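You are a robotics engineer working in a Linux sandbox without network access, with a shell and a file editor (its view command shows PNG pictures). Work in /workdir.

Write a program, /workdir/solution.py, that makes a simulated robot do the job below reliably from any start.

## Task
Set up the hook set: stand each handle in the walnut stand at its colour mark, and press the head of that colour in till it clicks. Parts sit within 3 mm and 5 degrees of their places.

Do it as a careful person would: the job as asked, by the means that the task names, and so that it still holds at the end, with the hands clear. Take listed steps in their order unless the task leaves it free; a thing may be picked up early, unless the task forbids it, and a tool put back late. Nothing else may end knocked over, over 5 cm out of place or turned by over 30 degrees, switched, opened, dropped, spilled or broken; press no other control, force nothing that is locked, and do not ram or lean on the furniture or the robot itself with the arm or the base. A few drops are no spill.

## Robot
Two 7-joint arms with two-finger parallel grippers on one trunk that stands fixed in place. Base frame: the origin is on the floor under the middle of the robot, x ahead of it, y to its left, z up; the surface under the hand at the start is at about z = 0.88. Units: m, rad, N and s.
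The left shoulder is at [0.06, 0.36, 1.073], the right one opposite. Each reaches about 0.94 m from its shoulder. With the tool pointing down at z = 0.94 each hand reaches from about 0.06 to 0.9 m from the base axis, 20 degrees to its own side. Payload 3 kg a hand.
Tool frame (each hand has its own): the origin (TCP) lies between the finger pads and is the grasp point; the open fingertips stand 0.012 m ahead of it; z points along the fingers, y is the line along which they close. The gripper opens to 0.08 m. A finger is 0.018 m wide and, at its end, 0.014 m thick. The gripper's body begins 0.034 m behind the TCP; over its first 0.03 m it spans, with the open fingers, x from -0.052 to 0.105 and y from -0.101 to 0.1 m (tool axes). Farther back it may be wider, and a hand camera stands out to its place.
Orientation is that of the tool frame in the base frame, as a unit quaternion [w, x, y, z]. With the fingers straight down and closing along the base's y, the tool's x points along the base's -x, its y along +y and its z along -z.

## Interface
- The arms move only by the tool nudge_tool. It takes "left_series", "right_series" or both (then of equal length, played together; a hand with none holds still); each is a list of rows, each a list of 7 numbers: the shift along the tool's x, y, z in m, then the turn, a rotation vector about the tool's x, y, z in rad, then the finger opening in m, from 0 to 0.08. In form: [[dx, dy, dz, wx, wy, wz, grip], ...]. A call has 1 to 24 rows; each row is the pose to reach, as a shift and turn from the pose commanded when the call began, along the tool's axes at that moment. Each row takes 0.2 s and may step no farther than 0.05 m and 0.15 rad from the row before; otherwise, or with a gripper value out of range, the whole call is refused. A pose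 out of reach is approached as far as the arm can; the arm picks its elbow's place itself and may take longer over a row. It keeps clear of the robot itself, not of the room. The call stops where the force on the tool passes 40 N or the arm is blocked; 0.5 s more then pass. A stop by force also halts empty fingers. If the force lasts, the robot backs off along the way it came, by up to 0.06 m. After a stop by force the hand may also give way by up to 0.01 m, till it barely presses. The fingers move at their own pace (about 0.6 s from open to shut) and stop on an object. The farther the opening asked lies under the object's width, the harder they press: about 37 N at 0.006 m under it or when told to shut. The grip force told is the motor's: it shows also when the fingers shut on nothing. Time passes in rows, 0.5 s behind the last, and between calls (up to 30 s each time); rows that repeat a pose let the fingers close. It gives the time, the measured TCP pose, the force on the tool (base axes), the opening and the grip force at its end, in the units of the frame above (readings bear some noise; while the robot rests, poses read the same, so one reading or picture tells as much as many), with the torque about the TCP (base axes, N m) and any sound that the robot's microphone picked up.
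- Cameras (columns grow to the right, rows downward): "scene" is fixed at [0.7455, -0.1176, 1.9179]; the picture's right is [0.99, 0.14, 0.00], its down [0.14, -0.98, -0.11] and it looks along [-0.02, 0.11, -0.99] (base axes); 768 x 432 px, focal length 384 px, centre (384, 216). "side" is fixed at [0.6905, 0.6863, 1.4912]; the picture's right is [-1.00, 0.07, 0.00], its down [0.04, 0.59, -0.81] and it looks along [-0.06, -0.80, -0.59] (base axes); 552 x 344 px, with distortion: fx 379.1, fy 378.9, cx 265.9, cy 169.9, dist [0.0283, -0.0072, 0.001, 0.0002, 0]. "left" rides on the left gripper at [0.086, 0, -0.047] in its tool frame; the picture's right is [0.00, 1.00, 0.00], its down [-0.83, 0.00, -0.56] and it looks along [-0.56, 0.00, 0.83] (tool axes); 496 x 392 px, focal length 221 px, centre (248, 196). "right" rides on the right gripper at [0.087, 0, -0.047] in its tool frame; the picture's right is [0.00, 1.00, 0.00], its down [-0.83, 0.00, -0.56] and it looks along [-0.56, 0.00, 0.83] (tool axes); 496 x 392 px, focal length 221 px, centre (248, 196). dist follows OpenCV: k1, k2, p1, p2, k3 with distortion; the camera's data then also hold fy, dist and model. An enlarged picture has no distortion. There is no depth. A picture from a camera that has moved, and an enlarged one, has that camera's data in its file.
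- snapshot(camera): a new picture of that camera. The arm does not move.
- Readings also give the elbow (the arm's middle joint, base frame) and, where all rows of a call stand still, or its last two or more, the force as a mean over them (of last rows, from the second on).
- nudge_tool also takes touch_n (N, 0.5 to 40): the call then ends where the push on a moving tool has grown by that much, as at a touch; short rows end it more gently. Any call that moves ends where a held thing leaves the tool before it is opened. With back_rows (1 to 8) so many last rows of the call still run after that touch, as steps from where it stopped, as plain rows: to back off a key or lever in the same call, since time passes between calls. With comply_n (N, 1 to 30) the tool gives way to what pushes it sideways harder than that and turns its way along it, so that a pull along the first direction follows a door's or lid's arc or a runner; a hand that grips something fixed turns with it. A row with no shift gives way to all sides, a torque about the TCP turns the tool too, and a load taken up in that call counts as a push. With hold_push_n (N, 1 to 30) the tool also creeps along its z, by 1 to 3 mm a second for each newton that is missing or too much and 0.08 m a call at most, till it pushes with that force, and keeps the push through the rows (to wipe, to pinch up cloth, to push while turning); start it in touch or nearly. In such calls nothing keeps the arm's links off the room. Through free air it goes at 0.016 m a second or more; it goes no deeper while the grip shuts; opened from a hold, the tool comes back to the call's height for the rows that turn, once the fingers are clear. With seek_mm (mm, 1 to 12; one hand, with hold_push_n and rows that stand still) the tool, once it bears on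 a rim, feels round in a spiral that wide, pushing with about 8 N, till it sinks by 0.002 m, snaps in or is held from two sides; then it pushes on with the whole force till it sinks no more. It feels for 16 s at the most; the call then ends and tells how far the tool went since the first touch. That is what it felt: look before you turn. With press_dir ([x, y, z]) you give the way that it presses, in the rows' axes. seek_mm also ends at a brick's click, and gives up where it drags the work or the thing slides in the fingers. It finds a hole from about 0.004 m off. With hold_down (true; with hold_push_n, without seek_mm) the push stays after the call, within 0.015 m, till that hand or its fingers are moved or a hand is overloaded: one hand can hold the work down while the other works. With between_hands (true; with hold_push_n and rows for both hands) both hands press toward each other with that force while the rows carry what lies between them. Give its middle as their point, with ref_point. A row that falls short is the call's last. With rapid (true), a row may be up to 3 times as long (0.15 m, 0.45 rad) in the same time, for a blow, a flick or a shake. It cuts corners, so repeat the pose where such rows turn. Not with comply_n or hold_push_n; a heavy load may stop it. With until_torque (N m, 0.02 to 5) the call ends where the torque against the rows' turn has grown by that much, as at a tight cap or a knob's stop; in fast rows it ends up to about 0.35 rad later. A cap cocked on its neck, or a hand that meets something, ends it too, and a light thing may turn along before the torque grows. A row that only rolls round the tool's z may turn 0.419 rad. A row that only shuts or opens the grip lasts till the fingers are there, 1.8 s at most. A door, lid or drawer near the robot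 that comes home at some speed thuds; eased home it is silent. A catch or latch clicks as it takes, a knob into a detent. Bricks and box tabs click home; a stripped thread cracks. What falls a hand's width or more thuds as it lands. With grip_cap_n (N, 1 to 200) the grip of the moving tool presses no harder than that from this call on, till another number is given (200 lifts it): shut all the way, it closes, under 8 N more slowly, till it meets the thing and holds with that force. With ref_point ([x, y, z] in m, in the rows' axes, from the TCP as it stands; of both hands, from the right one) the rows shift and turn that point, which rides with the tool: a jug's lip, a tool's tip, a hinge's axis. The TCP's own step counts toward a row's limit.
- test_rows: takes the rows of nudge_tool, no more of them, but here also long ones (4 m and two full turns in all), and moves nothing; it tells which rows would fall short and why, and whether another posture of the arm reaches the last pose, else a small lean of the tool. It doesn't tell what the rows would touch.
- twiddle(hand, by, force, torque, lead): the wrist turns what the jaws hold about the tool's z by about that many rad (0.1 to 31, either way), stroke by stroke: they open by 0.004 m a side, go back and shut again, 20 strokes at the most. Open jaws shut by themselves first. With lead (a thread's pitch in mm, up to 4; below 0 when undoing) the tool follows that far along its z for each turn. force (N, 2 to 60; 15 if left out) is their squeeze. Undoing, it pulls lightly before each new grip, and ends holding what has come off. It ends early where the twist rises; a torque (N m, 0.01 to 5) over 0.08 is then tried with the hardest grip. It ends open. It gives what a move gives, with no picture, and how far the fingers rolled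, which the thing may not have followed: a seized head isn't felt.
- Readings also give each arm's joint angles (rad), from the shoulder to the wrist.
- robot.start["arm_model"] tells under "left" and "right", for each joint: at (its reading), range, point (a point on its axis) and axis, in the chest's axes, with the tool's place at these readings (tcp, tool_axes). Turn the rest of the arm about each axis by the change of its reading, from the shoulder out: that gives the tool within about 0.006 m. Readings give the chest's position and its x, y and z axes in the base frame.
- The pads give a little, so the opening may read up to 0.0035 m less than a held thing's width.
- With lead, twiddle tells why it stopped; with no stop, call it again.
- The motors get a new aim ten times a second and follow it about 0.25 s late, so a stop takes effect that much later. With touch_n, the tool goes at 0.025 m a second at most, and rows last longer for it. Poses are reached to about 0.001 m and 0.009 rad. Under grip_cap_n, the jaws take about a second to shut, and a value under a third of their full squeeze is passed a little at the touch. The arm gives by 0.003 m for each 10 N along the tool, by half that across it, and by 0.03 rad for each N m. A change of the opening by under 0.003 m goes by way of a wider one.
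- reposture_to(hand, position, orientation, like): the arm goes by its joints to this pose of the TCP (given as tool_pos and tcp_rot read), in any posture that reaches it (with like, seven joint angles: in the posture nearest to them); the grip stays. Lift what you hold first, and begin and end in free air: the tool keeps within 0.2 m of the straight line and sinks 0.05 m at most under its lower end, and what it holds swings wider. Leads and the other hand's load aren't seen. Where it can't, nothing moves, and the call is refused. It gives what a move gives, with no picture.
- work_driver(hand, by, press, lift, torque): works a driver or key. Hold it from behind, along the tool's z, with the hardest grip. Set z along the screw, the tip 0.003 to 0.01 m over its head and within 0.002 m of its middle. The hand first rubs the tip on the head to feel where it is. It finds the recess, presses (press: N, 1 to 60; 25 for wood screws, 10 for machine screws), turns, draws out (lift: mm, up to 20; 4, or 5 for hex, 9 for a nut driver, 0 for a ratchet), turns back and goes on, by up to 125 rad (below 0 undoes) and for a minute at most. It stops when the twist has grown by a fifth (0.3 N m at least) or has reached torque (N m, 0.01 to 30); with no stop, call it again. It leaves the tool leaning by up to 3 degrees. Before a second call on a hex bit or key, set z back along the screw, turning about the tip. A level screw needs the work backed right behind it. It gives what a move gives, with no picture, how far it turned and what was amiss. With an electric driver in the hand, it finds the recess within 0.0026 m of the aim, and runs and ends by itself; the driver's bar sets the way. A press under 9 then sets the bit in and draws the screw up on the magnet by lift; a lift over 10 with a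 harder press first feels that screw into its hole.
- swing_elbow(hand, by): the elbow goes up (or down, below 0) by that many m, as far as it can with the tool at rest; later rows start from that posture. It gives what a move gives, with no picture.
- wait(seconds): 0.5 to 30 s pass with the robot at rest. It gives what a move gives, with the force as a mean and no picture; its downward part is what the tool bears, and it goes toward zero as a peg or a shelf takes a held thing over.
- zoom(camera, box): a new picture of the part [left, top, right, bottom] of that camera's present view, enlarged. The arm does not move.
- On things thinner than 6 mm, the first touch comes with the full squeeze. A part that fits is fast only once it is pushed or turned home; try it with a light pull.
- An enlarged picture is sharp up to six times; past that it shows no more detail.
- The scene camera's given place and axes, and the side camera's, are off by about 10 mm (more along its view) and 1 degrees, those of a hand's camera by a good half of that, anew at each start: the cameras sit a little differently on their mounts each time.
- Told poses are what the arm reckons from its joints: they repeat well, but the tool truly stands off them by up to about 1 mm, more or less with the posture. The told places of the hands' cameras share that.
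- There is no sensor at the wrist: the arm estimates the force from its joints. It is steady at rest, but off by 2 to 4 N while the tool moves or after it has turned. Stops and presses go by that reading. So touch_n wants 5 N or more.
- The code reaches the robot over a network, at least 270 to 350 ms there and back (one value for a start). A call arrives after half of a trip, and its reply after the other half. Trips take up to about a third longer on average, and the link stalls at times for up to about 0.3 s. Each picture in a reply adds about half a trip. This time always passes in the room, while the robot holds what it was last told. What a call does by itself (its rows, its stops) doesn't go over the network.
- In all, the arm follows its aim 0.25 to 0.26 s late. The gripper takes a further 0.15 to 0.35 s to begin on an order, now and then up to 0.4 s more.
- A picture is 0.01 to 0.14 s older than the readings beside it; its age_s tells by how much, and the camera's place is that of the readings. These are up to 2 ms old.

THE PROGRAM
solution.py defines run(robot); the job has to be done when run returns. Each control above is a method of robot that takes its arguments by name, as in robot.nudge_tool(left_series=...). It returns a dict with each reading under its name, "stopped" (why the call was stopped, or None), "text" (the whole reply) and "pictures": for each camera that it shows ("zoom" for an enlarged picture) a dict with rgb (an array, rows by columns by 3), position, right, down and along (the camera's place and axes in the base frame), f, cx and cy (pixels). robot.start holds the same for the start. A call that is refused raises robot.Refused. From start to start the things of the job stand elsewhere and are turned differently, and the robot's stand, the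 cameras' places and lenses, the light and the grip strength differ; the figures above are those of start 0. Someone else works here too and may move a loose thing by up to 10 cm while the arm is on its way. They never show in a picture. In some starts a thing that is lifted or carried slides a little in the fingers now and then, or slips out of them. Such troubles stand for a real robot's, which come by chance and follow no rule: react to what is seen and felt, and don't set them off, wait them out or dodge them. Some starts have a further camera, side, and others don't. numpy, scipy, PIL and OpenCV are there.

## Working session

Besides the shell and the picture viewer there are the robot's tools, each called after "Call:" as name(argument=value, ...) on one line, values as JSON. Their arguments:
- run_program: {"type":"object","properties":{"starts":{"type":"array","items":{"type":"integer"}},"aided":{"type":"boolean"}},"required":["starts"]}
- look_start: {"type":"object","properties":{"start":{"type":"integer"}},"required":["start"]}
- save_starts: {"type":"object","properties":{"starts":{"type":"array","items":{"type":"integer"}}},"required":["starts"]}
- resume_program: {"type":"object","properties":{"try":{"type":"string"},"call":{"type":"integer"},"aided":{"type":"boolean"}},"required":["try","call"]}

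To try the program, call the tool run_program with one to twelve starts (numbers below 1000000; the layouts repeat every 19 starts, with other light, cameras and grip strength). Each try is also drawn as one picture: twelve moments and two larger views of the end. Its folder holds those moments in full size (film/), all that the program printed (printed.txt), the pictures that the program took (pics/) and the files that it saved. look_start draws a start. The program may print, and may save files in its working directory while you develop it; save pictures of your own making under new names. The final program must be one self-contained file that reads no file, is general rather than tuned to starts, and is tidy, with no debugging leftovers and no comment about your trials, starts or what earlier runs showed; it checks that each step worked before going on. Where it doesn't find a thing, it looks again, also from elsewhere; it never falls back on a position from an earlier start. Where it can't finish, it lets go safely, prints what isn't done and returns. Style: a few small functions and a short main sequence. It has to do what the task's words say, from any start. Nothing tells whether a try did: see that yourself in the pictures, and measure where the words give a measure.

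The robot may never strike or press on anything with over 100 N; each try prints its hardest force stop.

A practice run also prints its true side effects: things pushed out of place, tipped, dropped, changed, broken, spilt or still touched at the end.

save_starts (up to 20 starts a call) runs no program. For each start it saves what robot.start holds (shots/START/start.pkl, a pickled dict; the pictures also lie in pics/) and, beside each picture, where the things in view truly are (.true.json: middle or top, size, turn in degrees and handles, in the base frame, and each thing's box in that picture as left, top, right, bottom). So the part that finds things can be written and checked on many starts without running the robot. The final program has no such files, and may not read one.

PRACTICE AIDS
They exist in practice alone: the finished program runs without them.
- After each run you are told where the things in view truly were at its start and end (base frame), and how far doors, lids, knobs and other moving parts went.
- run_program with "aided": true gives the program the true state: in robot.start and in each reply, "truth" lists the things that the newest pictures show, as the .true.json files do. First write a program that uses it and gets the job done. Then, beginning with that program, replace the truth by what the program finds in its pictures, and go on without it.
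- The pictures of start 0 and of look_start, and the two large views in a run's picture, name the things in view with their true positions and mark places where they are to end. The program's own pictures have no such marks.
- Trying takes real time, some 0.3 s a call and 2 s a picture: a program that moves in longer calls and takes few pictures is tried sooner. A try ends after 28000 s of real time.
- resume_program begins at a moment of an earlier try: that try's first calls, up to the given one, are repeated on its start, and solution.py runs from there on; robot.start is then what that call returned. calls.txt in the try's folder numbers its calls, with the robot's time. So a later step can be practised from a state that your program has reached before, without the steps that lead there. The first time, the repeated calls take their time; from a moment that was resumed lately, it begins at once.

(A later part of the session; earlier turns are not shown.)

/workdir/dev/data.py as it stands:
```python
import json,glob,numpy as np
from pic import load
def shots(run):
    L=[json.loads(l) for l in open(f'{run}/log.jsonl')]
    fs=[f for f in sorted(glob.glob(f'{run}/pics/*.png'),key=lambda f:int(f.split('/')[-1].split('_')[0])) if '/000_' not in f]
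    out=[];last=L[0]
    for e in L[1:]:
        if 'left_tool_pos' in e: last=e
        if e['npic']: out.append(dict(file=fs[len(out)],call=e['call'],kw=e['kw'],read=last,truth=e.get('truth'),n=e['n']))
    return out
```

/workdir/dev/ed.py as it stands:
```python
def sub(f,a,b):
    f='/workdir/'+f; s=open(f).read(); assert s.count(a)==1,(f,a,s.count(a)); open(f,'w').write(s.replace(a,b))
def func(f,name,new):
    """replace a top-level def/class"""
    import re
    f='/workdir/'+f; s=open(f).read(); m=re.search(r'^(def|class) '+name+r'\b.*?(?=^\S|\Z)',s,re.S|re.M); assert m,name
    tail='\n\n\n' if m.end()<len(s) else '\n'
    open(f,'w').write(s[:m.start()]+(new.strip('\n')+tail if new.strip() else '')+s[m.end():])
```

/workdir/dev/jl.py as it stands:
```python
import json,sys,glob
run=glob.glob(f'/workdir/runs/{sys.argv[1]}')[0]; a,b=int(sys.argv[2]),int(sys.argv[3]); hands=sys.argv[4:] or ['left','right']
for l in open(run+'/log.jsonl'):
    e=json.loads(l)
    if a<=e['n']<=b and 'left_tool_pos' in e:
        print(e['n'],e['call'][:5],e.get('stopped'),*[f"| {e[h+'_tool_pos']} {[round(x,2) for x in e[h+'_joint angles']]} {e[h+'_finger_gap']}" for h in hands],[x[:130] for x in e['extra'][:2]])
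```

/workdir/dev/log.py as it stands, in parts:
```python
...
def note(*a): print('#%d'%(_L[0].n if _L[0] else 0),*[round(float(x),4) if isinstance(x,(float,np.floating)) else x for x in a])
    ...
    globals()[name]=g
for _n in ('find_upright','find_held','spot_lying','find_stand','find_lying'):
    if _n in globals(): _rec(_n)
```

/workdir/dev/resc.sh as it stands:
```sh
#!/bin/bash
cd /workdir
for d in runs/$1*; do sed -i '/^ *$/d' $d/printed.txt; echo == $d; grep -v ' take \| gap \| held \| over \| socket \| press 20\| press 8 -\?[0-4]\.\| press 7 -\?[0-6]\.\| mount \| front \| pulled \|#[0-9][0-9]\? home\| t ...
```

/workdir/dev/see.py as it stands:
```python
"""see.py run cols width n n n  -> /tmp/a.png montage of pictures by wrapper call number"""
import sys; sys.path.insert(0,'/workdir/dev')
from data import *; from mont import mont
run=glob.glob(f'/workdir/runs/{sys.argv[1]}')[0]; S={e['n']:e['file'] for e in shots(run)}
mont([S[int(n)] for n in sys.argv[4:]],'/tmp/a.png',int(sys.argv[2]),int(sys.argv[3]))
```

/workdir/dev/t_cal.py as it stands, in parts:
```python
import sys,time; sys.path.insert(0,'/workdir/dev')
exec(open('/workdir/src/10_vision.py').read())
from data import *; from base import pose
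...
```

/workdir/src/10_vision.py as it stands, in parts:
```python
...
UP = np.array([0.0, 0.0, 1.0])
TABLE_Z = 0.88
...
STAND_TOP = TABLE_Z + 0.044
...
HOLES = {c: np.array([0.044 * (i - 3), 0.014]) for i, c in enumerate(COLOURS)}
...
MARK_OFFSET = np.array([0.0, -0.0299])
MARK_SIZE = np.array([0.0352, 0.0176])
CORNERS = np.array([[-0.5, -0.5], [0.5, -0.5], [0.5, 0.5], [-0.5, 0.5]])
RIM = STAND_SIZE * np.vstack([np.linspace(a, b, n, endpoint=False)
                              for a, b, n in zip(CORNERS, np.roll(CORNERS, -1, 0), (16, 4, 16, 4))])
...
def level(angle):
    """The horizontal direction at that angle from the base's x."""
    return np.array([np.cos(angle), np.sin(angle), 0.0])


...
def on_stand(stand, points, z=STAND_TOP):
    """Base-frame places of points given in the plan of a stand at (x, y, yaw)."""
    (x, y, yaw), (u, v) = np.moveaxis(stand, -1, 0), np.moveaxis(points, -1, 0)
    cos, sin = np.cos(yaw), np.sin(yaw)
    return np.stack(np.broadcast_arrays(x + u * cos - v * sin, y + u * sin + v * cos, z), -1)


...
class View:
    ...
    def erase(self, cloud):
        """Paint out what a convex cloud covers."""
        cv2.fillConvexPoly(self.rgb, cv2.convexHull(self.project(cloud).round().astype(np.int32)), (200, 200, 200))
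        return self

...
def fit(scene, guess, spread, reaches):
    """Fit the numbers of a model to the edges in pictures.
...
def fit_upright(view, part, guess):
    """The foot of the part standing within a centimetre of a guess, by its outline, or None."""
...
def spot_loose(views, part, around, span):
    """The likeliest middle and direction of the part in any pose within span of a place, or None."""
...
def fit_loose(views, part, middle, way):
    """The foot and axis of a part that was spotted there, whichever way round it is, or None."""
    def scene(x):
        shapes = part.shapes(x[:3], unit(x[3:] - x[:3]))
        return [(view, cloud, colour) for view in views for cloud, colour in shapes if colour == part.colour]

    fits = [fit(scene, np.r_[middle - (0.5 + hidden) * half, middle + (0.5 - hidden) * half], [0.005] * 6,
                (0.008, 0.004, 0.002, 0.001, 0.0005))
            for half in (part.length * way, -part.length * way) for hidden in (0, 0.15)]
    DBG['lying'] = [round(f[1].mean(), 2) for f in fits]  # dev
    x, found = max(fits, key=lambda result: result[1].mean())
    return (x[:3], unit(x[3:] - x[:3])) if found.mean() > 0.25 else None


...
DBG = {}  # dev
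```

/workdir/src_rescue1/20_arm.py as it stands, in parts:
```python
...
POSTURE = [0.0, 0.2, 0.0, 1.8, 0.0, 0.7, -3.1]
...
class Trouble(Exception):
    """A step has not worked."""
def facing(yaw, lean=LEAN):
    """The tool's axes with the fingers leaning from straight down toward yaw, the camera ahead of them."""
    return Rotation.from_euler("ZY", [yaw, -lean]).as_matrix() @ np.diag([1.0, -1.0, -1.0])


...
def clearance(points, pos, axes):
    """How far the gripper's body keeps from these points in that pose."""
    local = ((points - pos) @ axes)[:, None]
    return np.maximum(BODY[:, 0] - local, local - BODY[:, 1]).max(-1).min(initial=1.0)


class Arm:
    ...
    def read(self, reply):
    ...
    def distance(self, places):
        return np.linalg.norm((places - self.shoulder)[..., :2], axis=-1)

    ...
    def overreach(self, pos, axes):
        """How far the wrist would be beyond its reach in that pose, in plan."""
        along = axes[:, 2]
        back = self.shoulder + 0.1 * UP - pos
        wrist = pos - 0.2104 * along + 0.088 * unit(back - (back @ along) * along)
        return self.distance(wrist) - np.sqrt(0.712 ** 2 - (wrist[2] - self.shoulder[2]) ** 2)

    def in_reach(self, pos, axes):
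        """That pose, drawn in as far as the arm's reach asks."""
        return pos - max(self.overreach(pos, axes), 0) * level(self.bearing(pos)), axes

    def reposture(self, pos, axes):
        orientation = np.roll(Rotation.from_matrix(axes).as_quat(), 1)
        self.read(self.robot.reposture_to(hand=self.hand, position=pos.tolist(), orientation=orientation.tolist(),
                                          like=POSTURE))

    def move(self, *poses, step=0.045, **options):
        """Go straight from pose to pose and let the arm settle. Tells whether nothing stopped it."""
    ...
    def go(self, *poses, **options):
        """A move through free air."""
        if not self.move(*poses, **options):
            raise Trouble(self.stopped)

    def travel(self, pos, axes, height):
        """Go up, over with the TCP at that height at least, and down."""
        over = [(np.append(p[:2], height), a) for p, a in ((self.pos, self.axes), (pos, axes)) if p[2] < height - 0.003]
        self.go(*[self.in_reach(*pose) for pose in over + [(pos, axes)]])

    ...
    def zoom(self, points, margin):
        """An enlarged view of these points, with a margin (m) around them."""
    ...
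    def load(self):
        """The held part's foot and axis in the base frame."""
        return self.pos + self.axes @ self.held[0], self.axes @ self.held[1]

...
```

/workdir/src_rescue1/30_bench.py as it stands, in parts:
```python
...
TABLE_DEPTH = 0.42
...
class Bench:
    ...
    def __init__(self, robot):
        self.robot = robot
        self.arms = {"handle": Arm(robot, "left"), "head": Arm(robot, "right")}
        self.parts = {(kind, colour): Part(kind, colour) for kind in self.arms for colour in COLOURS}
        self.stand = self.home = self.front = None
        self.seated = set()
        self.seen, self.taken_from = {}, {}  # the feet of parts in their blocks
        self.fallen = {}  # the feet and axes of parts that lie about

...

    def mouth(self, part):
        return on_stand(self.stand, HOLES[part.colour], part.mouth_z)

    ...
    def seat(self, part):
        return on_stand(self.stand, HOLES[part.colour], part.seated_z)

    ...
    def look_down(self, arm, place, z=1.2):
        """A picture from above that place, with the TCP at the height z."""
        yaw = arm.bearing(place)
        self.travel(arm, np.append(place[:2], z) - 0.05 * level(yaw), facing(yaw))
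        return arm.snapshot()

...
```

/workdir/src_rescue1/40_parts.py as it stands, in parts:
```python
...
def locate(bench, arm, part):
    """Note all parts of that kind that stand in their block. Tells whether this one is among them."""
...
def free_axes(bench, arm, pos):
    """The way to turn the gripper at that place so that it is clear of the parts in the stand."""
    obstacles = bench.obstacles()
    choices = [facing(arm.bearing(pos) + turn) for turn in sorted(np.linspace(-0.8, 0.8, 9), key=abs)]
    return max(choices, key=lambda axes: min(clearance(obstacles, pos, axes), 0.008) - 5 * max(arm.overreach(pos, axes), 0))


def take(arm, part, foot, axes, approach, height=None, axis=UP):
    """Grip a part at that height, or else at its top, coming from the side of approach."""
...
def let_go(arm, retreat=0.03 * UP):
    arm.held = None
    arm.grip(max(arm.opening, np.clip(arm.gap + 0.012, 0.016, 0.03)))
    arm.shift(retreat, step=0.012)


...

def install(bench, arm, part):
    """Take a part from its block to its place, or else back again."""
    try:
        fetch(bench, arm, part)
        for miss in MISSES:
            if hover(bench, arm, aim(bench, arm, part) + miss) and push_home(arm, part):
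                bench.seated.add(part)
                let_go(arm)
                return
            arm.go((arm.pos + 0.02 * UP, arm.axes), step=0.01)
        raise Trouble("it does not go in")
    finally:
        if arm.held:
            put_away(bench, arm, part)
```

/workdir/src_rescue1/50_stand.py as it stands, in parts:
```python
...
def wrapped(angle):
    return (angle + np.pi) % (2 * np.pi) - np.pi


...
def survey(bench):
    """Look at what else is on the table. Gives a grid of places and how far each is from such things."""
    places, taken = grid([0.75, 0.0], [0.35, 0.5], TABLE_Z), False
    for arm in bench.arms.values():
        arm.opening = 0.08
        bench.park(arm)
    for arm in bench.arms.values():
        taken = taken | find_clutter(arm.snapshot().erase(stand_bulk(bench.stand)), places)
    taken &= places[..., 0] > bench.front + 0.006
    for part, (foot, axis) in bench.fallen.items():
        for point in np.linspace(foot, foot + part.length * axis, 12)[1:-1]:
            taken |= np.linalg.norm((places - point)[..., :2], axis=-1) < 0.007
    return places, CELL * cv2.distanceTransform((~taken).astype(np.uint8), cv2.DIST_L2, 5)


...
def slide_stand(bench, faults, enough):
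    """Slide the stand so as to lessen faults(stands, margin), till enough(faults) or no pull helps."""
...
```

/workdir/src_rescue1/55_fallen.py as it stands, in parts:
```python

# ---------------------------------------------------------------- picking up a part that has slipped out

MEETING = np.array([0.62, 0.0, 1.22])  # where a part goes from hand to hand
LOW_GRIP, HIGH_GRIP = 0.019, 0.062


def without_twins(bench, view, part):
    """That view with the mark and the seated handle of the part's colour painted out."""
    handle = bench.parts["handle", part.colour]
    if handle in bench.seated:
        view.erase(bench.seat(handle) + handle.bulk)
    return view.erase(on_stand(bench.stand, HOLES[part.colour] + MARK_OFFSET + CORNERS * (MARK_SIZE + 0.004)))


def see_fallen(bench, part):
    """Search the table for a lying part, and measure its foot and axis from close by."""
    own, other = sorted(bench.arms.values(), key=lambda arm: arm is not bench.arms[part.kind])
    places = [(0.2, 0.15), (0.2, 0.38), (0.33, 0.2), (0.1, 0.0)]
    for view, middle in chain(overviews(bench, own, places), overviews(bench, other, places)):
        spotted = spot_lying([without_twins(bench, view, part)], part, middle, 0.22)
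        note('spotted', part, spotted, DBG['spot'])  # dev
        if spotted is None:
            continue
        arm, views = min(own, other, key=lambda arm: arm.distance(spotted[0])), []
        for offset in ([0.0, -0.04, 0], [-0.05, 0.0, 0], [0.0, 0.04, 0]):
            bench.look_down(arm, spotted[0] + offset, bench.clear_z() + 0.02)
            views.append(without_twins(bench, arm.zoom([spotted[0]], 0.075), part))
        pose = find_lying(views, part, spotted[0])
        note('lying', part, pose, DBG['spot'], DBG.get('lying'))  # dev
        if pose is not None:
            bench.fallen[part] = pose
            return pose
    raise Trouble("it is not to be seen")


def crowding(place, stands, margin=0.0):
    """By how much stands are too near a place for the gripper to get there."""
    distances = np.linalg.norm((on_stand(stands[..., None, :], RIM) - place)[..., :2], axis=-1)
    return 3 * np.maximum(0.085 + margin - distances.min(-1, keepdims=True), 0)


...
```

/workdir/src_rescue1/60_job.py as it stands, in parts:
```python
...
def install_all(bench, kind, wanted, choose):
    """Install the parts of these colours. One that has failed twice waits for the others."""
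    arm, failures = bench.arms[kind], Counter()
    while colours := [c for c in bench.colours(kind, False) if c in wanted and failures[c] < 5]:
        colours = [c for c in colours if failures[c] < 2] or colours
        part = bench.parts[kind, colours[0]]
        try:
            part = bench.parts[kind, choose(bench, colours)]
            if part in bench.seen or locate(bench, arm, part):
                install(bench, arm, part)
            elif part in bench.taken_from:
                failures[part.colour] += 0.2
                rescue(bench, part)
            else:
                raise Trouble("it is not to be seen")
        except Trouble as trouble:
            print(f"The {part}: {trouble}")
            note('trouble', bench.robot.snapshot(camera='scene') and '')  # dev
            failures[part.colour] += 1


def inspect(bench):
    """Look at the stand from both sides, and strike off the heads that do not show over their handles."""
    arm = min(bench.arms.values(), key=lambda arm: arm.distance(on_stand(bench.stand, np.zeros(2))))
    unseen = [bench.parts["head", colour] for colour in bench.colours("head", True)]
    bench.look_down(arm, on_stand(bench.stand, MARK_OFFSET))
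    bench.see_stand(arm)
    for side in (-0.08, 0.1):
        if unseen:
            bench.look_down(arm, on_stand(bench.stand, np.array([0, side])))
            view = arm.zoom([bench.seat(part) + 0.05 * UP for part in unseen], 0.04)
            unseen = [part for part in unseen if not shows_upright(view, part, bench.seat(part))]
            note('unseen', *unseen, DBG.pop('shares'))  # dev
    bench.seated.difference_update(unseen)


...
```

```bash
cd /workdir && python - <<'EOF'
import sys; sys.path.insert(0,'dev')
from ed import *
sub('src/10_vision.py',"""    fits = [fit(scene, np.r_[middle - (0.5 + hidden) * half, middle + (0.5 - hidden) * half], [0.005] * 6,
                (0.008, 0.004, 0.002, 0.001, 0.0005))
            for half in (part.length * way, -part.length * way) for hidden in (0, 0.15)]
""","""    ends = [middle + np.outer([-below, 1 - below], part.length * axis)
            for axis in (way, -way) if axis @ UP > -0.85 for below in (0.5, 0.65)]
    fits = [fit(scene, guess.ravel(), [0.005] * 6, (0.008, 0.004, 0.002, 0.001, 0.0005)) for guess in ends]
""")
sub('src/20_arm.py','''    def reposture(self, pos, axes):
        orientation = np.roll(Rotation.from_matrix(axes).as_quat(), 1)
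        self.read(self.robot.reposture_to(hand=self.hand, position=pos.tolist(), orientation=orientation.tolist(),
                                          like=POSTURE))
''','''    def reposture(self, pos, axes, roll=0.0):
        """Go by the joints to a pose, in the working posture but for that roll of the wrist."""
        orientation = np.roll(Rotation.from_matrix(axes).as_quat(), 1)
        try:
            self.read(self.robot.reposture_to(hand=self.hand, position=pos.tolist(), orientation=orientation.tolist(),
                                              like=POSTURE[:6] + [POSTURE[6] + float(roll)]))
        except self.robot.Refused as refusal:
            raise Trouble(refusal) from None
''')
sub('src/30_bench.py','''    def mouth(self, part):''','''    def nearest_arm(self, place):
        return min(self.arms.values(), key=lambda arm: arm.distance(place))

    def mouth(self, part):''')
sub('src/60_job.py',"min(bench.arms.values(), key=lambda arm: arm.distance(on_stand(bench.stand, np.zeros(2))))","bench.nearest_arm(on_stand(bench.stand, MARK_OFFSET))")
func('src/40_parts.py','fetch','''
def draw_out(bench, arm, part, foot):
    """Lift a part that stands near that place. Tells whether it was there."""
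    axes, arm.opening = free_axes(bench, arm, foot + part.grip_at * UP), 0.034
    bench.travel(arm, foot + (part.grip_at + 0.05) * UP, axes)
    foot = fit_upright(arm.zoom([foot, foot + part.length * UP], 0.025), part, foot)
    note('take', part, foot, DBG.get('found'))  # dev
    if foot is not None:
        take(arm, part, foot, axes, 0.03 * UP)
        bench.taken_from[part] = arm.load()[0]
        arm.go((arm.pos + 0.03 * UP, arm.axes), step=0.012)
    return foot is not None


def fetch(bench, arm, part):
    """Get a part into its hand: out of its block, or else from wherever it is found."""
    if part in bench.seen and draw_out(bench, arm, part, bench.seen.pop(part)):
        return
    if locate(bench, arm, part) and draw_out(bench, arm, part, bench.seen.pop(part)):
        return
    foot, axis = see_loose(bench, part)
    if axis @ UP < 0.98 or not draw_out(bench, arm, part, foot):
        rescue(bench, part)
    del bench.loose[part]
''')
sub('src/30_bench.py',"self.fallen = {}  # the feet and axes of parts that lie about","self.loose = {}  # the feet and axes of parts that have fallen")
sub('src/50_stand.py',"bench.fallen.items()","bench.loose.items()")
sub('src/60_job.py','''            if part in bench.seen or locate(bench, arm, part):
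                install(bench, arm, part)
            elif part in bench.taken_from:
                failures[part.colour] += 0.2
                rescue(bench, part)
            else:
                raise Trouble("it is not to be seen")
''','''            install(bench, arm, part)
''')
open('src/55_fallen.py','w').write('''

# ---------------------------------------------------------------- picking up a part that has slipped out

MEETING = np.array([0.66, 0.0, 1.2])  # where a part goes from hand to hand
LOW_GRIP, HIGH_GRIP = 0.019, 0.062


def views_round(bench, part, place, span):
    """Views of a place from three sides, with the mark and the seated handle of the part's colour painted out."""
    arm, handle = bench.nearest_arm(place), bench.parts["handle", part.colour]
    arm.opening = 0.08
    for offset in ([0.0, -0.06, 0.0], [-0.08, 0.0, 0.0], [0.0, 0.06, 0.0]):
        bench.look_down(arm, place + offset, 1.01 + span)
        view = arm.zoom([place], span)
        if handle in bench.seated:
            view.erase(bench.seat(handle) + handle.bulk)
        yield view.erase(on_stand(bench.stand, HOLES[part.colour] + MARK_OFFSET + CORNERS * (MARK_SIZE + 0.004)))


def see_loose(bench, part):
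    """Search the whole table for a part, and measure its foot and axis from close by."""
    for outward, ahead in product((0.1, 0.35, -0.15, -0.38), (0.15, 0.32)):
        place = np.array([bench.front + ahead, outward * bench.arms[part.kind].side, STAND_TOP])
        afar = spot_loose(list(views_round(bench, part, place, 0.2)), part, place, 0.2)
        note('spotted', part, afar, DBG.pop('spot', None))  # dev
        if afar:
            views = list(views_round(bench, part, afar[0], 0.08))
            near = spot_loose(views, part, afar[0], 0.08)
            pose = near and fit_loose(views, part, *near)
            note('lying', part, pose, DBG.pop('spot', None), np.array(DBG.pop('lying', [])))  # dev
            if pose:
                bench.loose[part] = pose
                return pose
    raise Trouble("it is not to be seen")


def crowding(place, stands, margin=0.0):
    """By how much stands are too near a place for the gripper to get there."""
    distances = np.linalg.norm((on_stand(stands[..., None, :], RIM) - place)[..., :2], axis=-1)
    return 3 * np.maximum(0.085 + margin - distances.min(-1, keepdims=True), 0)


def plan_pick(bench, part, foot, axis):
    """An arm, a height on the lying part and a free way down to it, with the camera toward its foot."""
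    places, distances = (cells[::3, ::3] for cells in survey(bench))
    wall = places[places[..., 0] > bench.front + TABLE_DEPTH - 0.01]
    obstacles = np.vstack([bench.obstacles(), places.reshape(-1, 3) + 0.003 * UP, places[distances < 0.005] + 0.03 * UP]
                          + [wall + height * UP for height in (0.05, 0.1)]
                          + [stored + other.bulk for other, stored in bench.seen.items()])
    obstacles = obstacles[np.linalg.norm(obstacles - foot, axis=1) < 0.28]
    for lean, roll, arm in product((0, 0.25, -0.2, 0.5, -0.35, 0.75), (0, 0.2, -0.2, 0.35, -0.35), bench.arms.values()):
        height, most = (HIGH_GRIP, 1.3) if arm is bench.arms[part.kind] else (LOW_GRIP, 0.4)
        pos = foot + height * axis + 0.005 * UP
        axes = Rotation.from_rotvec(roll * axis).as_matrix() @ facing(np.arctan2(-axis[1], -axis[0]), lean)
        path = [arm.in_reach(pos + rise * UP, axes) for rise in (0.2, 0.14, 0.08, 0.03)]
        if (lean + np.arcsin(axis[2]) < most and arm.overreach(pos, axes) < 0
                and all(clearance(obstacles, *pose) > 0 for pose in path + [(pos, axes)])):
            note('pick', arm.hand, lean, roll)  # dev
            return arm, height, path
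    raise Trouble("it lies where no hand gets at it")


def pick_up(bench, part):
    """Lift a lying part, after sliding the stand out of the way. Gives the arm that holds it."""
    foot, axis = bench.loose[part]
    stand, middle = bench.stand, foot + axis * part.length / 2
    if middle[2] < STAND_TOP:
        slide_stand(bench, partial(crowding, middle), lambda faults: not faults.any())
    if bench.stand is not stand:
        foot, axis = see_loose(bench, part)
    arm, height, path = plan_pick(bench, part, foot, axis)
    bearing, axes = arm.bearing(foot), path[0][1]
    above = arm.shoulder + 0.55 * level(bearing) + 0.13 * UP, axes
    arm.reposture(*above, roll=wrapped(arm.side * (np.arctan2(-axis[1], -axis[0]) - bearing) - 2.3) + 2.3)
    arm.go(path[0])
    try:
        arm.go(*path[1:], step=0.005, touch_n=8)
        take(arm, part, foot, axes, 0.03 * UP, height, axis)
    finally:
        arm.go(*[pose for pose in path[::-1] if pose[0][2] > arm.pos[2]], above, step=0.02)
    bench.taken_from.setdefault(part, np.append(middle[:2], TABLE_Z))
    return arm


def hand_over(giver, taker, part, height, axes):
    """Hold a part upright before the robot, and let the other hand take it at that height, turned that way."""
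    back = np.array([0, 0.12 * taker.side, 0])
    turned = Rotation.align_vectors([UP, back], [giver.held[1], UP], [np.inf, 1])[0].as_matrix()
    pos = MEETING - turned @ giver.held[0]
    giver.reposture(pos - back, turned)
    taker.reposture(MEETING + height * UP + back, axes)
    giver.go((pos, turned), step=0.02)
    note('meet', giver.pos - pos, giver.joints, taker.joints)  # dev
    take(taker, part, giver.load()[0], axes, -0.04 * axes[:, 2], height)
    let_go(giver, -back)
    taker.go((taker.pos + back, axes), step=0.02)


def lay_down(arm, place):
    """Lower what the hand holds over that place till it touches, and let go."""
    axes = facing(arm.bearing(place), 0.0)
    arm.go(arm.in_reach(place + 0.25 * UP, axes))
    arm.move(arm.in_reach(place, axes), step=0.005, touch_n=6)
    let_go(arm)


def rescue(bench, part):
    """Pick up a fallen part and pass it from hand to hand till its own arm has it by the top."""
    own, other = sorted(bench.arms.values(), key=lambda arm: arm is not bench.arms[part.kind])
    try:
        if pick_up(bench, part) is own:
            hand_over(own, other, part, LOW_GRIP, facing(-other.side * np.pi / 2 + np.pi, -np.pi / 2))
        hand_over(other, own, part, part.grip_at, facing(own.bearing(MEETING)))
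        other.reposture(*other.parking)
    except Trouble:
        for arm in sorted((own, other), key=lambda arm: bool(arm.held)):
            arm.reposture(*arm.parking)
            if arm.held:
                lay_down(arm, bench.loose[part][0])
        raise
''')
EOF
sed -i "s/'spot_lying',/'spot_loose',/; s/'find_lying'/'fit_loose'/" dev/log.py; sed -i 's/facing(-other.side \* np.pi \/ 2 + np.pi, /facing(other.side * np.pi \/ 2, /' src/55_fallen.py; ./build.sh drop 0.25 3
```

```text
(no output)
```

Call:
run_program(starts=[4,5,6,8], aided=true)

```text
start 4: the program ran to its end; ended at 1163 s after 575 calls; force stops 0; side effects: none; picture: runs/018_start4/film.png
truly, at the start (base frame, m): walnut hook stand middle [0.817, 0.051, 0.902], turned 47.0 degrees; hook handle middle [0.781, 0.437, 0.932], turned -89.0 degrees; hook handle middle [0.733, 0.412, 0.932], turned -89.0 degrees; hook handle middle [0.782, 0.341, 0.932], turned -89.0 degrees; hook handle middle [0.734, 0.316, 0.932], turned -89.0 degrees; hook handle middle [0.733, 0.46, 0.932], turned -89.0 degrees; hook handle middle [0.782, 0.389, 0.932], turned -89.0 degrees; hook handle middle [0.734, 0.364, 0.932], turned -89.0 degrees; hook head middle [0.728, -0.278, 0.933], turned -58.0 degrees; hook head middle [0.756, -0.232, 0.933], turned -58.0 degrees; hook head middle [0.678, -0.196, 0.933], turned -58.0 degrees; hook head middle [0.731, -0.191, 0.933], turned -58.0 degrees; hook head middle [0.781, -0.273, 0.933], turned -58.0 degrees; hook head middle [0.753, -0.319, 0.933], turned -58.0 degrees; hook head middle [0.703, -0.237, 0.933], turned -58.0 degrees; head block middle [0.736, -0.245, 0.892], turned -58.0 degrees
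truly, at the end (base frame, m): walnut hook stand middle [0.819, 0.044, 0.902], turned 49.0 degrees; hook handle middle [0.722, -0.047, 0.938], turned -127.0 degrees; hook handle middle [0.75, -0.014, 0.938], turned -98.0 degrees; hook handle middle [0.779, 0.02, 0.938], turned -127.0 degrees; hook handle middle [0.808, 0.053, 0.938], turned -107.0 degrees; hook handle middle [0.836, 0.086, 0.938], turned -115.0 degrees; hook handle middle [0.864, 0.12, 0.938], turned -115.0 degrees; hook handle middle [0.893, 0.153, 0.938], turned -115.0 degrees; hook head middle [0.721, -0.047, 1.014], turned -39.0 degrees; hook head middle [0.75, -0.014, 1.014], turned -36.0 degrees; hook head middle [0.779, 0.02, 1.013], turned -39.0 degrees; hook head middle [0.808, 0.053, 1.014], turned 81.0 degrees; hook head middle [0.836, 0.086, 1.014], turned -33.0 degrees; hook head middle [0.864, 0.12, 1.013], turned -106.0 degrees; hook head middle [0.893, 0.153, 1.013], turned -47.0 degrees; handle block middle [0.758, 0.388, 0.895], turned -89.0 degrees

start 5: the program ran to its end; ended at 1107 s after 600 calls; force stops 0; side effects: none; picture: runs/018_start5/film.png
truly, at the start (base frame, m): walnut hook stand middle [0.8, 0.05, 0.902], turned 141.0 degrees; hook handle middle [0.852, 0.377, 0.932], turned -120.0 degrees; hook handle middle [0.799, 0.381, 0.932], turned -120.0 degrees; hook handle middle [0.804, 0.294, 0.932], turned -120.0 degrees; hook handle middle [0.75, 0.298, 0.932], turned -120.0 degrees; hook handle middle [0.823, 0.422, 0.932], turned -120.0 degrees; hook handle middle [0.828, 0.336, 0.932], turned -120.0 degrees; hook handle middle [0.774, 0.339, 0.932], turned -120.0 degrees; hook head middle [0.708, -0.25, 0.933], turned -66.0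 degrees; hook head middle [0.742, -0.209, 0.933], turned -66.0 degrees; hook head middle [0.669, -0.163, 0.933], turned -66.0 degrees; hook head middle [0.723, -0.165, 0.933], turned -66.0 degrees; hook head middle [0.762, -0.253, 0.933], turned -66.0 degrees; hook head middle [0.728, -0.294, 0.933], turned -66.0 degrees; hook head middle [0.689, -0.206, 0.933], turned -66.0 degrees; head block middle [0.72, -0.219, 0.892], turned -66.0 degrees
truly, at the end (base frame, m): walnut hook stand middle [0.788, 0.094, 0.902], turned 128.0 degrees; hook handle middle [0.86, -0.019, 0.938], turned -157.0 degrees; hook handle middle [0.832, 0.016, 0.938], turned -157.0 degrees; hook handle middle [0.902, 0.176, 0.889], turned 147.0 degrees; hook handle middle [0.777, 0.085, 0.938], turned -157.0 degrees; hook handle middle [0.75, 0.119, 0.938], turned -157.0 degrees; hook handle middle [0.723, 0.154, 0.938], turned 83.0 degrees; hook handle middle [0.696, 0.189, 0.938], turned -157.0 degrees; hook head middle [0.86, -0.019, 1.014], turned -60.0 degrees; hook head middle [0.71, -0.069, 0.886], turned 13.0 degrees; hook head middle [0.669, -0.162, 0.933], turned -66.0 degrees; hook head middle [0.777, 0.085, 1.014], turned -68.0 degrees; hook head middle [0.75, 0.119, 1.014], turned -50.0 degrees; hook head middle [0.722, 0.153, 1.014], turned -46.0 degrees; hook head middle [0.694, 0.187, 1.019], turned -56.0 degrees; handle block middle [0.807, 0.348, 0.895], turned -120.0 degrees

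start 6: the program ran to its end; ended at 1070 s after 593 calls; force stops 1, the hardest at 40 N; side effects: none; picture: runs/018_start6/film.png
truly, at the start (base frame, m): walnut hook stand middle [0.904, 0.017, 0.902], turned 100.0 degrees; hook handle middle [0.766, 0.244, 0.932], turned -95.0 degrees; hook handle middle [0.716, 0.224, 0.932], turned -95.0 degrees; hook handle middle [0.758, 0.148, 0.932], turned -95.0 degrees; hook handle middle [0.708, 0.128, 0.932], turned -95.0 degrees; hook handle middle [0.72, 0.272, 0.932], turned -95.0 degrees; hook handle middle [0.762, 0.196, 0.932], turned -95.0 degrees; hook handle middle [0.712, 0.176, 0.932], turned -95.0 degrees; hook head middle [0.675, -0.356, 0.933], turned -105.0 degrees; hook head middle [0.728, -0.345, 0.933], turned -105.0 degrees; hook head middle [0.7, -0.263, 0.933], turned -105.0 degrees; hook head middle [0.74, -0.299, 0.933], turned -105.0 degrees; hook head middle [0.716, -0.392, 0.933], turned -105.0 degrees; hook head middle [0.663, -0.403, 0.933], turned -105.0 degrees; hook head middle [0.688, -0.31, 0.933], turned -105.0 degrees; head block middle [0.705, -0.339, 0.892], turned -105.0 degrees
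truly, at the end (base frame, m): walnut hook stand middle [0.862, -0.063, 0.902], turned 113.0 degrees; hook handle middle [0.9, -0.191, 0.938], turned -83.0 degrees; hook handle middle [0.883, -0.15, 0.938], turned -70.0 degrees; hook handle middle [0.866, -0.11, 0.938], turned -57.0 degrees; hook handle middle [0.849, -0.069, 0.938], turned -67.0 degrees; hook handle middle [0.832, -0.028, 0.938], turned -88.0 degrees; hook handle middle [0.944, 0.183, 0.889], turned 176.0 degrees; hook handle middle [0.798, 0.053, 0.938], turned -80.0 degrees; hook head middle [0.9, -0.191, 1.013], turned -94.0 degrees; hook head middle [0.882, -0.15, 1.014], turned -92.0 degrees; hook head middle [0.866, -0.11, 1.013], turned -95.0 degrees; hook head middle [0.849, -0.069, 1.013], turned -90.0 degrees; hook head middle [0.832, -0.028, 1.014], turned -79.0 degrees; hook head middle [0.663, -0.402, 0.933], turned -105.0 degrees; hook head middle [0.798, 0.053, 1.013], turned -80.0 degrees; head block middle [0.705, -0.339, 0.892], turned -105.0 degrees

start 8: the program ran to its end; ended at 861 s after 416 calls; force stops 0; side effects: none; picture: runs/018_start8/film.png
truly, at the start (base frame, m): walnut hook stand middle [0.785, 0.083, 0.902], turned 172.0 degrees; hook handle middle [0.736, 0.362, 0.932], turned -92.0 degrees; hook handle middle [0.687, 0.34, 0.932], turned -92.0 degrees; hook handle middle [0.732, 0.266, 0.932], turned -92.0 degrees; hook handle middle [0.683, 0.244, 0.932], turned -92.0 degrees; hook handle middle [0.689, 0.388, 0.932], turned -92.0 degrees; hook handle middle [0.734, 0.314, 0.932], turned -92.0 degrees; hook handle middle [0.685, 0.292, 0.932], turned -92.0 degrees; hook head middle [0.781, -0.298, 0.933], turned -80.0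 degrees; hook head middle [0.824, -0.266, 0.933], turned -80.0 degrees; hook head middle [0.765, -0.203, 0.933], turned -80.0 degrees; hook head middle [0.816, -0.219, 0.933], turned -80.0 degrees; hook head middle [0.832, -0.313, 0.933], turned -80.0 degrees; hook head middle [0.789, -0.345, 0.933], turned -80.0 degrees; hook head middle [0.773, -0.25, 0.933], turned -80.0 degrees; handle block middle [0.71, 0.315, 0.895], turned -92.0 degrees
truly, at the end (base frame, m): walnut hook stand middle [0.79, 0.068, 0.902], turned 164.0 degrees; hook handle middle [0.913, 0.017, 0.938], turned -121.0 degrees; hook handle middle [0.87, 0.03, 0.938], turned -106.0 degrees; hook handle middle [0.828, 0.042, 0.938], turned -121.0 degrees; hook handle middle [0.785, 0.054, 0.938], turned -119.0 degrees; hook handle middle [0.743, 0.067, 0.938], turned -126.0 degrees; hook handle middle [0.701, 0.079, 0.938], turned -121.0 degrees; hook handle middle [0.658, 0.091, 0.938], turned -120.0 degrees; hook head middle [0.913, 0.017, 1.013], turned -49.0 degrees; hook head middle [0.87, 0.03, 1.014], turned -52.0 degrees; hook head middle [0.828, 0.042, 1.013], turned -55.0 degrees; hook head middle [0.785, 0.054, 1.013], turned -61.0 degrees; hook head middle [0.743, 0.067, 1.013], turned -50.0 degrees; hook head middle [0.701, 0.079, 1.014], turned -11.0 degrees; hook head middle [0.659, 0.092, 1.014], turned -39.0 degrees; handle block middle [0.71, 0.315, 0.895], turned -92.0 degrees
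```

```bash
cd /workdir && dev/resc.sh 018 200 | head -120
```

```text
== runs/018_start4
#56 DROP 1 19
#202 DROP 13 23
#223 spotted purple head (([0.6178, 0.0796, 0.8881]), ([-0.8309, 0.5176, -0.2043])) (np.float32(0.91177046), 222)
#233 lying purple head (([0.6592, 0.0572, 0.8899]), ([-0.8733, 0.4812, -0.0762])) (np.float32(0.9608021), 198) [0.5 0.49 0.16 0.23]
#258 spotted purple head (([0.618 , 0.0781, 0.8905]), ([ 0.8046, -0.5338, 0.2603])) (np.float32(0.8875463), 228)
#268 lying purple head (([0.6594, 0.0571, 0.8893]), ([-0.8736, 0.4816, -0.0695])) (np.float32(0.9232043), 188) [0.21 0.2 0.53 0.55]
#271 pick right 0 0
#283 meet [0.0004 0. 0.0005] [-0.344, 0.3, 0.714, 1.737, 1.595, 1.203, -2.016] [-0.494, 0.248, 0.621, 1.85, 1.497, 1.407, -2.049]
#292 meet [-0.0001 -0.0005 -0.0005] [-0.745, 0.658, 1.339, 1.785, 1.187, 0.84, -1.995] [-0.031, -0.024, 0.389, 1.752, 0.131, 0.897, -3.381]
The purple head: its place is out of reach
#349 DROP 5 19
#366 spotted green head (([ 0.6742, -0.1042, 0.8941]), ([ 0.2897, -0.2897, 0.9122])) (np.float32(0.6718141), 85)
#375 lying green head (([ 0.6966, -0.13 , 0.8896]), ([-0.6535, 0.7508, -0.0961])) (np.float32(0.6365696), 96) [0.53 0.19 0.12 0.15]
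#399 spotted green head (([ 0.6663, -0.0953, 0.889 ]), ([ 0.6066, -0.6624, 0.4397])) (np.float32(0.7187162), 135)
#408 lying green head (([ 0.6967, -0.1302, 0.8883]), ([-0.6565, 0.7504, -0.0769])) (np.float32(0.79544413), 139) [0.54 0.54 0.15 0.22]
#411 pick left 0 0
#423 meet [ 0.0007 -0.0005 -0.0005] [-0.396, 0.368, 0.785, 1.778, 1.587, 1.176, -2.117] [0.08, -0.021, 0.281, 1.745, 0.117, 0.906, -3.37]
The green head: its place is out of reach
#531 press 7 7.8057 True False
#574 unseen [1.0, 0.5, 1.0, 1.0, 1.0, 1.0, 1.0]
All seven hooks stand at their marks.
cpu 40.340657313
== runs/018_start5
#42 DROP 6 19
#63 spotted yellow handle (([0.8996, 0.1742, 0.8884]), ([-0.5565, -0.8303, 0.0295])) (np.float32(0.9996203), 665)
#72 lying yellow handle (([0.876 , 0.1376, 0.8878]), ([ 0.5487, 0.836 , -0.0074])) (np.float32(1.0000001), 582) [0.83 0.73 0.6 0.59]
The yellow handle: it lies where no hand gets at it
#112 DROP 5 19
#133 spotted purple handle (([0.8553, 0.246 , 0.8909]), ([-0.7945, 0.6061, 0.0366])) (np.float32(1.0000001), 941)
#142 lying purple handle (([0.8204, 0.2762, 0.8871]), ([ 0.782 , -0.6233, -0.0036])) (np.float32(1.0000001), 628) [0.88 0.76 0.57 0.53]
#145 pick left 0 0.2
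#157 meet [-0.0007 -0.0005 0.001 ] [-0.309, 0.276, 0.665, 1.728, 1.553, 1.201, -1.976] [-0.513, 0.248, 0.646, 1.852, 1.494, 1.396, -2.053]
#166 meet [ 0.0006 -0.0003 0.0001] [-0.314, 0.33, 0.695, 1.766, 1.545, 1.161, -2.054] [-0.246, -0.026, 0.599, 1.73, 0.134, 0.916, -3.382]
#257 spotted yellow handle (([0.8989, 0.174 , 0.8893]), ([ 0.5719, 0.8135, -0.1057])) (np.float32(0.9993355), 671)
#266 lying yellow handle (([0.876 , 0.1377, 0.8885]), ([ 0.549 , 0.8358, -0.0018])) (np.float32(1.0000001), 584) [0.51 0.49 0.73 0.67]
The yellow handle: it lies where no hand gets at it
#290 spotted yellow handle (([0.8996, 0.1748, 0.8886]), ([-0.5658, -0.822 , 0.0651])) (np.float32(1.0000001), 669)
#299 lying yellow handle (([0.8761, 0.1376, 0.8869]), ([ 0.5484, 0.8362, -0.0003])) (np.float32(1.0000001), 566) [0.6 0.59 0.88 0.76]
The yellow handle: it lies where no hand gets at it
#323 spotted yellow handle (([0.8991, 0.1743, 0.8889]), ([-0.573 , -0.8147, 0.0888])) (np.float32(1.0000001), 682)
#332 lying yellow handle (([0.8759, 0.1377, 0.8878]), ([ 0.5491, 0.8357, -0.0076])) (np.float32(1.0000001), 572) [0.76 0.67 0.56 0.52]
The yellow handle: it lies where no hand gets at it
#364 DROP 6 19
#381 spotted orange head (([ 0.71 , -0.0673, 0.889 ]), ([-0.1023, 0.9907, -0.0896])) (np.float32(0.5818821), 2373)
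#390 lying orange head (([ 0.7157, -0.1111, 0.8899]), ([-0.1295, 0.9872, -0.0928])) (np.float32(0.7091201), 110) [0.23 0.28 0.65 0.65]
The orange head: it lies where no hand gets at it
#490 spotted orange head (([ 0.71 , -0.066, 0.889]), ([-0.1302, 0.9113, -0.3906])) (np.float32(0.5460613), 2424)
#499 lying orange head (([ 0.7157, -0.1111, 0.8897]), ([-0.1288, 0.9873, -0.0929])) (np.float32(0.7133519), 108) [0.11 0.28 0.68 0.68]
#502 pick left 0 0
The orange head: no grip on the orange head: the fingers stood 29 mm apart
#529 spotted orange head (([ 0.708, -0.056, 0.891]), ([-0.1622, 0.9733, -0.1622])) (np.float32(0.5310737), 2914)
#538 lying orange head (([ 0.7158, -0.1112, 0.8893]), ([-0.1299, 0.988 , -0.0831])) (np.float32(0.7241348), 113) [0.1 0.27 0.66 0.66]
#541 pick left 0 0
The orange head: no grip on the orange head: the fingers stood 29 mm apart
#568 spotted orange head (([ 0.712, -0.084, 0.901]), ([-0. , -0.217 , 0.9762])) (np.float32(0.5389608), 3257)
#577 lying orange head (([ 0.7158, -0.111 , 0.8899]), ([-0.1296, 0.9875, -0.09 ])) (np.float32(0.6955703), 110) [0.12 0.19 0.63 0.4 ]
#580 pick left 0 0
The orange head: no grip on the orange head: the fingers stood 29 mm apart
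#596 home [0.7877 0.0937 2.2402]
#599 unseen [1.0, 1.0, 1.0, 1.0, 1.0]
Not in place: yellow handle, orange head, yellow head
cpu 37.847999565
== runs/018_start6
#42 DROP 6 16
#63 spotted purple handle (([0.8215, 0.1924, 0.8927]), ([-0.0671, 0.995 , -0.0745])) (np.float32(1.0000001), 985)
#72 lying purple handle (([0.8266, 0.1476, 0.8891]), ([-0.0958, 0.9954, -0.0041])) (np.float32(1.0000001), 711) [0.54 0.51 0.75 0.67]
The purple handle: it lies where no hand gets at it
#86 DROP 1 16
#141 DROP 3 17
#208 press 8 29.7229 True False
#251 spotted purple handle (([0.8214, 0.1925, 0.8928]), ([-0.0604, 0.9945, -0.085 ])) (np.float32(1.0000001), 983)
#260 lying purple handle (([0.8266, 0.1475, 0.8891]), ([-0.0938, 0.9956, -0.0078])) (np.float32(1.0000001), 709) [0.69 0.67 0.56 0.53]
#314 spotted purple handle (([0.8217, 0.1923, 0.8923]), ([ 0.0735, -0.9953, 0.0636])) (np.float32(1.0000001), 985)
#323 lying purple handle (([0.8269, 0.1475, 0.8883]), ([-0.0957, 0.9954, -0.0008])) (np.float32(1.0000001), 724) [0.58 0.57 0.83 0.72]
#326 pick left 0 0
The purple handle: no grip on the purple handle: the fingers stood 31 mm apart
#370 spotted purple handle (([0.8215, 0.1885, 0.8944]), ([-0.0952, 0.9954, 0.0135])) (np.float32(0.97135425), 968)
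#379 lying purple handle (([0.8267, 0.1475, 0.8884]), ([-0.0971, 0.9953, -0.0044])) (np.float32(1.0000001), 705) [0.56 0.56 0.85 0.65]
#403 spotted purple handle (([0.8217, 0.1891, 0.8941]), ([ 0.0843, -0.9963, 0.0143])) (np.float32(0.97238517), 956)
#412 lying purple handle (([0.8267, 0.1474, 0.8891]), ([-0.0977, 0.9952, -0.0021])) (np.float32(1.0000001), 734) [0.54 0.53 0.83 0.72]
#415 pick left 0 0
The purple handle: stopped in row 3 (left hand): the force on the tool passed its limit at 40 N (the readings are from after the stop); the commanded pose is now the measured one
#443 spotted purple handle (([0.8218, 0.1873, 0.8946]), ([ 0.0331, -0.987 , 0.1571])) (np.float32(0.9620091), 913)
#452 lying purple handle (([0.8268, 0.1474, 0.8878]), ([-0.0976, 0.9952, 0.0015])) (np.float32(0.99131954), 651) [0.56 0.57 0.83 0.69]
#455 pick left 0 0
The purple handle: no grip on the purple handle: the fingers stood 31 mm apart
#592 unseen [1.0, 1.0, 1.0, 1.0, 1.0, 1.0]
Not in place: purple handle, purple head
cpu 41.744029785
== runs/018_start8
#137 pull left orange [0.7844 0.0837 3.0114] [-0.0477 0.0129 0. ] [0.7367 0.097 3.0079] JAM
#194 DROP 2 19
#302 DROP 0 24
#341 spotted purple head (([ 0.8287, -0.336 , 0.9093]), ([-0.9559, -0.1934, 0.2212])) (np.float32(0.81773555), 261)
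#350 lying purple head (([ 0.7816, -0.346 , 0.9141]), ([ 0.9736, 0.2134, -0.0808])) (np.float32(0.83220774), 208) [0.55 0.55 0.19 0.22]
#353 pick right 0 0
#365 meet [-0.001 0.0001 -0.0001] [-0.356, 0.302, 0.728, 1.742, 1.604, 1.208, -2.021] [-0.468, 0.237, 0.592, 1.855, 1.508, 1.41, -2.053]
#374 meet [-0.0012 -0.0008 0.0006] [-0.431, 0.368, 0.841, 1.766, 1.501, 1.122, -2.056] [-0.019, -0.026, 0.375, 1.756, 0.129, 0.895, -3.379]
#415 unseen [1.0, 1.0, 1.0, 1.0, 1.0, 1.0, 1.0]
All seven hooks stand at their marks.
cpu 28.089533874
```

```bash
cd /workdir && python dev/jl.py 018_start5 502 512 left | cut -c1-300; python dev/jl.py 018_start6 326 336 left | cut -c1-300; python dev/jl.py 018_start6 415 426 left | cut -c1-300; grep -n "pull\|home" runs/018_start5/printed.txt | cut -c1-200; python dev/see.py 018_start5 2 600 499 511; cp /tmp/a.png /tmp/b.png; python dev/see.py 018_start6 3 420 406 409 412
```

```text
503 repos None | [0.5065, 0.039, 1.203] [-0.9, 0.45, 1.78, 1.76, -0.45, 1.49, -3.63] 0.0258 []
504 nudge None | [0.6807, -0.0712, 1.0949] [0.12, 1.32, 1.82, 0.78, -1.57, 1.92, -3.64] 0.0798 ['left hand out of reach, approached as far as the arm can: row 6 (row 6: joint 7 at its end (1 is at the shoulder); short by 0.007 ', "left joints allow a turn about the tool's z of: [0.0, -5.585]"]
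505 nudge None | [0.6882, -0.074, 1.0712] [0.12, 1.35, 1.79, 0.79, -1.57, 1.88, -3.64] 0.0798 ['left hand out of reach, approached as far as the arm can: row 6 (row 6: joint 7 at its end (1 is at the shoulder); short by 0.003 ', "left joints allow a turn about the tool's z of: [0.0, -5.585]"]
506 nudge None | [0.6941, -0.0789, 0.9982] [0.06, 1.44, 1.72, 0.91, -1.55, 1.77, -3.6] 0.0798 ["left joints allow a turn about the tool's z of: [0.0, -5.585]"]
507 nudge None | [0.7092, -0.0867, 0.9376] [0.12, 1.52, 1.7, 0.82, -1.62, 1.7, -3.64] 0.029 ['left hand out of reach, approached as far as the arm can: row 2 (row 2: joint 7 at its end (1 is at the shoulder); short by 0.021 ', "left joints allow a turn about the tool's z of: [0.0, -5.585]"]
508 nudge None | [0.7108, -0.0874, 0.9145] [0.11, 1.5, 1.59, 0.83, -1.54, 1.63, -3.64] 0.029 ['left hand out of reach, approached as far as the arm can: row 7 (row 7: joint 7 at its end (1 is at the shoulder); short by 0.004 ', "left joints allow a turn about the tool's z of: [0.0, -5.585]"]
509 nudge None | [0.7108, -0.0873, 0.9144] [0.11, 1.51, 1.59, 0.83, -1.54, 1.63, -3.64] 0.033 ["left joints allow a turn about the tool's z of: [0.0, -5.585]"]
510 nudge None | [0.7109, -0.0871, 0.9383] [0.12, 1.49, 1.65, 0.8, -1.57, 1.67, -3.65] 0.03 ['left hand out of reach, approached as far as the arm can: row 3 (row 3: joint 7 at its end (1 is at the shoulder); short by 0.006 ', "left joints allow a turn about the tool's z of: [0.0, -5.585]"]
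511 nudge None | [0.7096, -0.087, 0.9462] [0.12, 1.48, 1.65, 0.8, -1.56, 1.68, -3.65] 0.03 ['left hand out of reach, approached as far as the arm can: row 1 (row 1: joint 7 at its end (1 is at the shoulder); short by 0.009 ', "left joints allow a turn about the tool's z of: [0.0, -5.585]"]
512 nudge None | [0.6483, -0.0506, 0.9835] [-0.2, 1.44, 1.69, 1.33, -1.47, 1.72, -3.43] 0.03 ["left joints allow a turn about the tool's z of: [0.175, -5.411]"]
327 repos None | [0.5899, 0.2129, 1.203] [-0.13, -0.04, 0.39, 1.78, 0.02, 1.4, 1.93] 0.0799 []
328 nudge None | [0.8074, 0.2116, 1.0941] [0.06, 0.85, 0.3, 0.75, -0.23, 1.57, 1.93] 0.0799 ["left joints allow a turn about the tool's z of: [5.76, -0.175]"]
329 nudge None | [0.8207, 0.2096, 0.991] [0.04, 0.88, 0.28, 0.96, -0.23, 1.32, 1.95] 0.0799 ["left joints allow a turn about the tool's z of: [5.76, -0.175]"]
330 nudge None | [0.8208, 0.2095, 0.9224] [0.01, 0.94, 0.31, 1.04, -0.27, 1.19, 1.97] 0.0799 ["left joints allow a turn about the tool's z of: [5.76, -0.175]"]
331 nudge None | [0.8208, 0.209, 0.9221] [0.02, 0.94, 0.31, 1.03, -0.27, 1.2, 1.97] 0.031 ["left joints allow a turn about the tool's z of: [5.76, -0.175]"]
332 nudge stopped in row 3 (left hand): the force on the tool changed by as much as was asked; the commanded pose now lies on the row's line, as far along as the tool got | [0.8206, 0.2094, 0.9222] [0.02, 0.94, 0.3, 1.04, -0.27, 1.2, 1.97] 0.0308 ["left joints allow a turn about the tool's z of: [5.
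333 nudge None | [0.8209, 0.209, 0.9222] [0.02, 0.94, 0.3, 1.04, -0.27, 1.19, 1.97] 0.0307 ["left joints allow a turn about the tool's z of: [5.76, -0.175]"]
334 nudge None | [0.821, 0.2096, 0.952] [0.02, 0.91, 0.3, 1.01, -0.26, 1.25, 1.96] 0.0307 ["left joints allow a turn about the tool's z of: [5.76, -0.175]"]
335 nudge None | [0.6748, 0.2112, 1.1606] [-0.1, 0.24, 0.39, 1.54, -0.1, 1.38, 1.97] 0.0307 ["left joints allow a turn about the tool's z of: [6.109, 0.0]"]
336 nudge None | [0.5908, 0.2122, 1.2026] [-0.12, -0.04, 0.38, 1.77, 0.01, 1.4, 1.93] 0.0307 ["left joints allow a turn about the tool's z of: [5.585, 0.0]"]
416 repos None | [0.5901, 0.2132, 1.2034] [-0.05, -0.04, 0.31, 1.78, 0.01, 1.41, 1.93] 0.0799 []
417 nudge None | [0.8069, 0.2116, 1.0939] [0.09, 0.83, 0.24, 0.77, -0.18, 1.55, 1.92] 0.0799 ["left joints allow a turn about the tool's z of: [5.76, -0.175]"]
418 nudge None | [0.8205, 0.2086, 0.9887] [0.07, 0.89, 0.22, 0.95, -0.17, 1.32, 1.93] 0.0799 ["left joints allow a turn about the tool's z of: [5.76, -0.175]"]
419 nudge None | [0.8202, 0.2086, 0.9241] [0.07, 0.93, 0.21, 1.04, -0.17, 1.19, 1.93] 0.0799 ["left joints allow a turn about the tool's z of: [5.76, -0.175]"]
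420 nudge stopped in row 3 (left hand): the force on the tool passed its limit at 40 N (the readings are from after the stop); the commanded pose is now the measured one | [0.8209, 0.2084, 0.9223] [0.08, 0.94, 0.2, 1.03, -0.17, 1.2, 1.93] 0.0312 ["left joints allow a turn about the tool's z of: [5.7
421 nudge None | [0.7225, 0.2121, 1.1348] [0.05, 0.4, 0.21, 1.37, -0.08, 1.38, 1.93] 0.0305 ["left joints allow a turn about the tool's z of: [5.934, -0.175]", 'stops so far: 1, the hardest at 40 N']
422 nudge None | [0.5894, 0.213, 1.2025] [0.04, -0.05, 0.22, 1.78, 0.01, 1.4, 1.93] 0.0305 ["left joints allow a turn about the tool's z of: [5.585, 0.0]", 'stops so far: 1, the hardest at 40 N']
423 repos None | [0.6605, 0.4199, 1.2197] [0.21, -0.16, -0.3, 2.04, 0.01, 0.73, -3.25] 0.0305 ['stops so far: 1, the hardest at 40 N']
424 repos None | [0.6604, 0.4199, 1.2197] [0.21, -0.16, -0.3, 2.04, 0.01, 0.73, -3.25] 0.0305 ['stops so far: 1, the hardest at 40 N']
426 nudge None | [0.6823, 0.2487, 1.2009] [0.33, -0.06, -0.15, 1.98, -0.01, 0.7, -3.13] 0.08 ["left joints allow a turn about the tool's z of: [0.524, -5.236]", 'stops so far: 1, the hardest at 40 N']
1:#4 home [0.8086 0.047  2.4617]
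3:#17 home [0.8003 0.0501 2.4581]
6:#33 home [0.7994 0.0499 2.4579]
49:#206 pull right purple [0.8003 0.0501 2.4572] [-0.0615  0.0348  0.    ] [0.7388 0.085  2.4588] None
50:#210 pulled [0.739  0.084  2.4548] [ 0.0002 -0.001  -0.004 ]
91:#405 pull left purple [0.7379 0.084  2.4542] [ 0.0614 -0.0351  0.    ] [0.7993 0.049  2.4543] None
92:#409 pulled [0.7994 0.0466 2.4244] [ 0.0001 -0.0024 -0.0298]
142:#596 home [0.7877 0.0937 2.2402]Traceback (most recent call last):
  File "/workdir/dev/see.py", line 5, in <module>
    mont([S[int(n)] for n in sys.argv[4:]],'/tmp/a.png',int(sys.argv[2]),int(sys.argv[3]))
          ~^^^^^^^^
KeyError: 511
```

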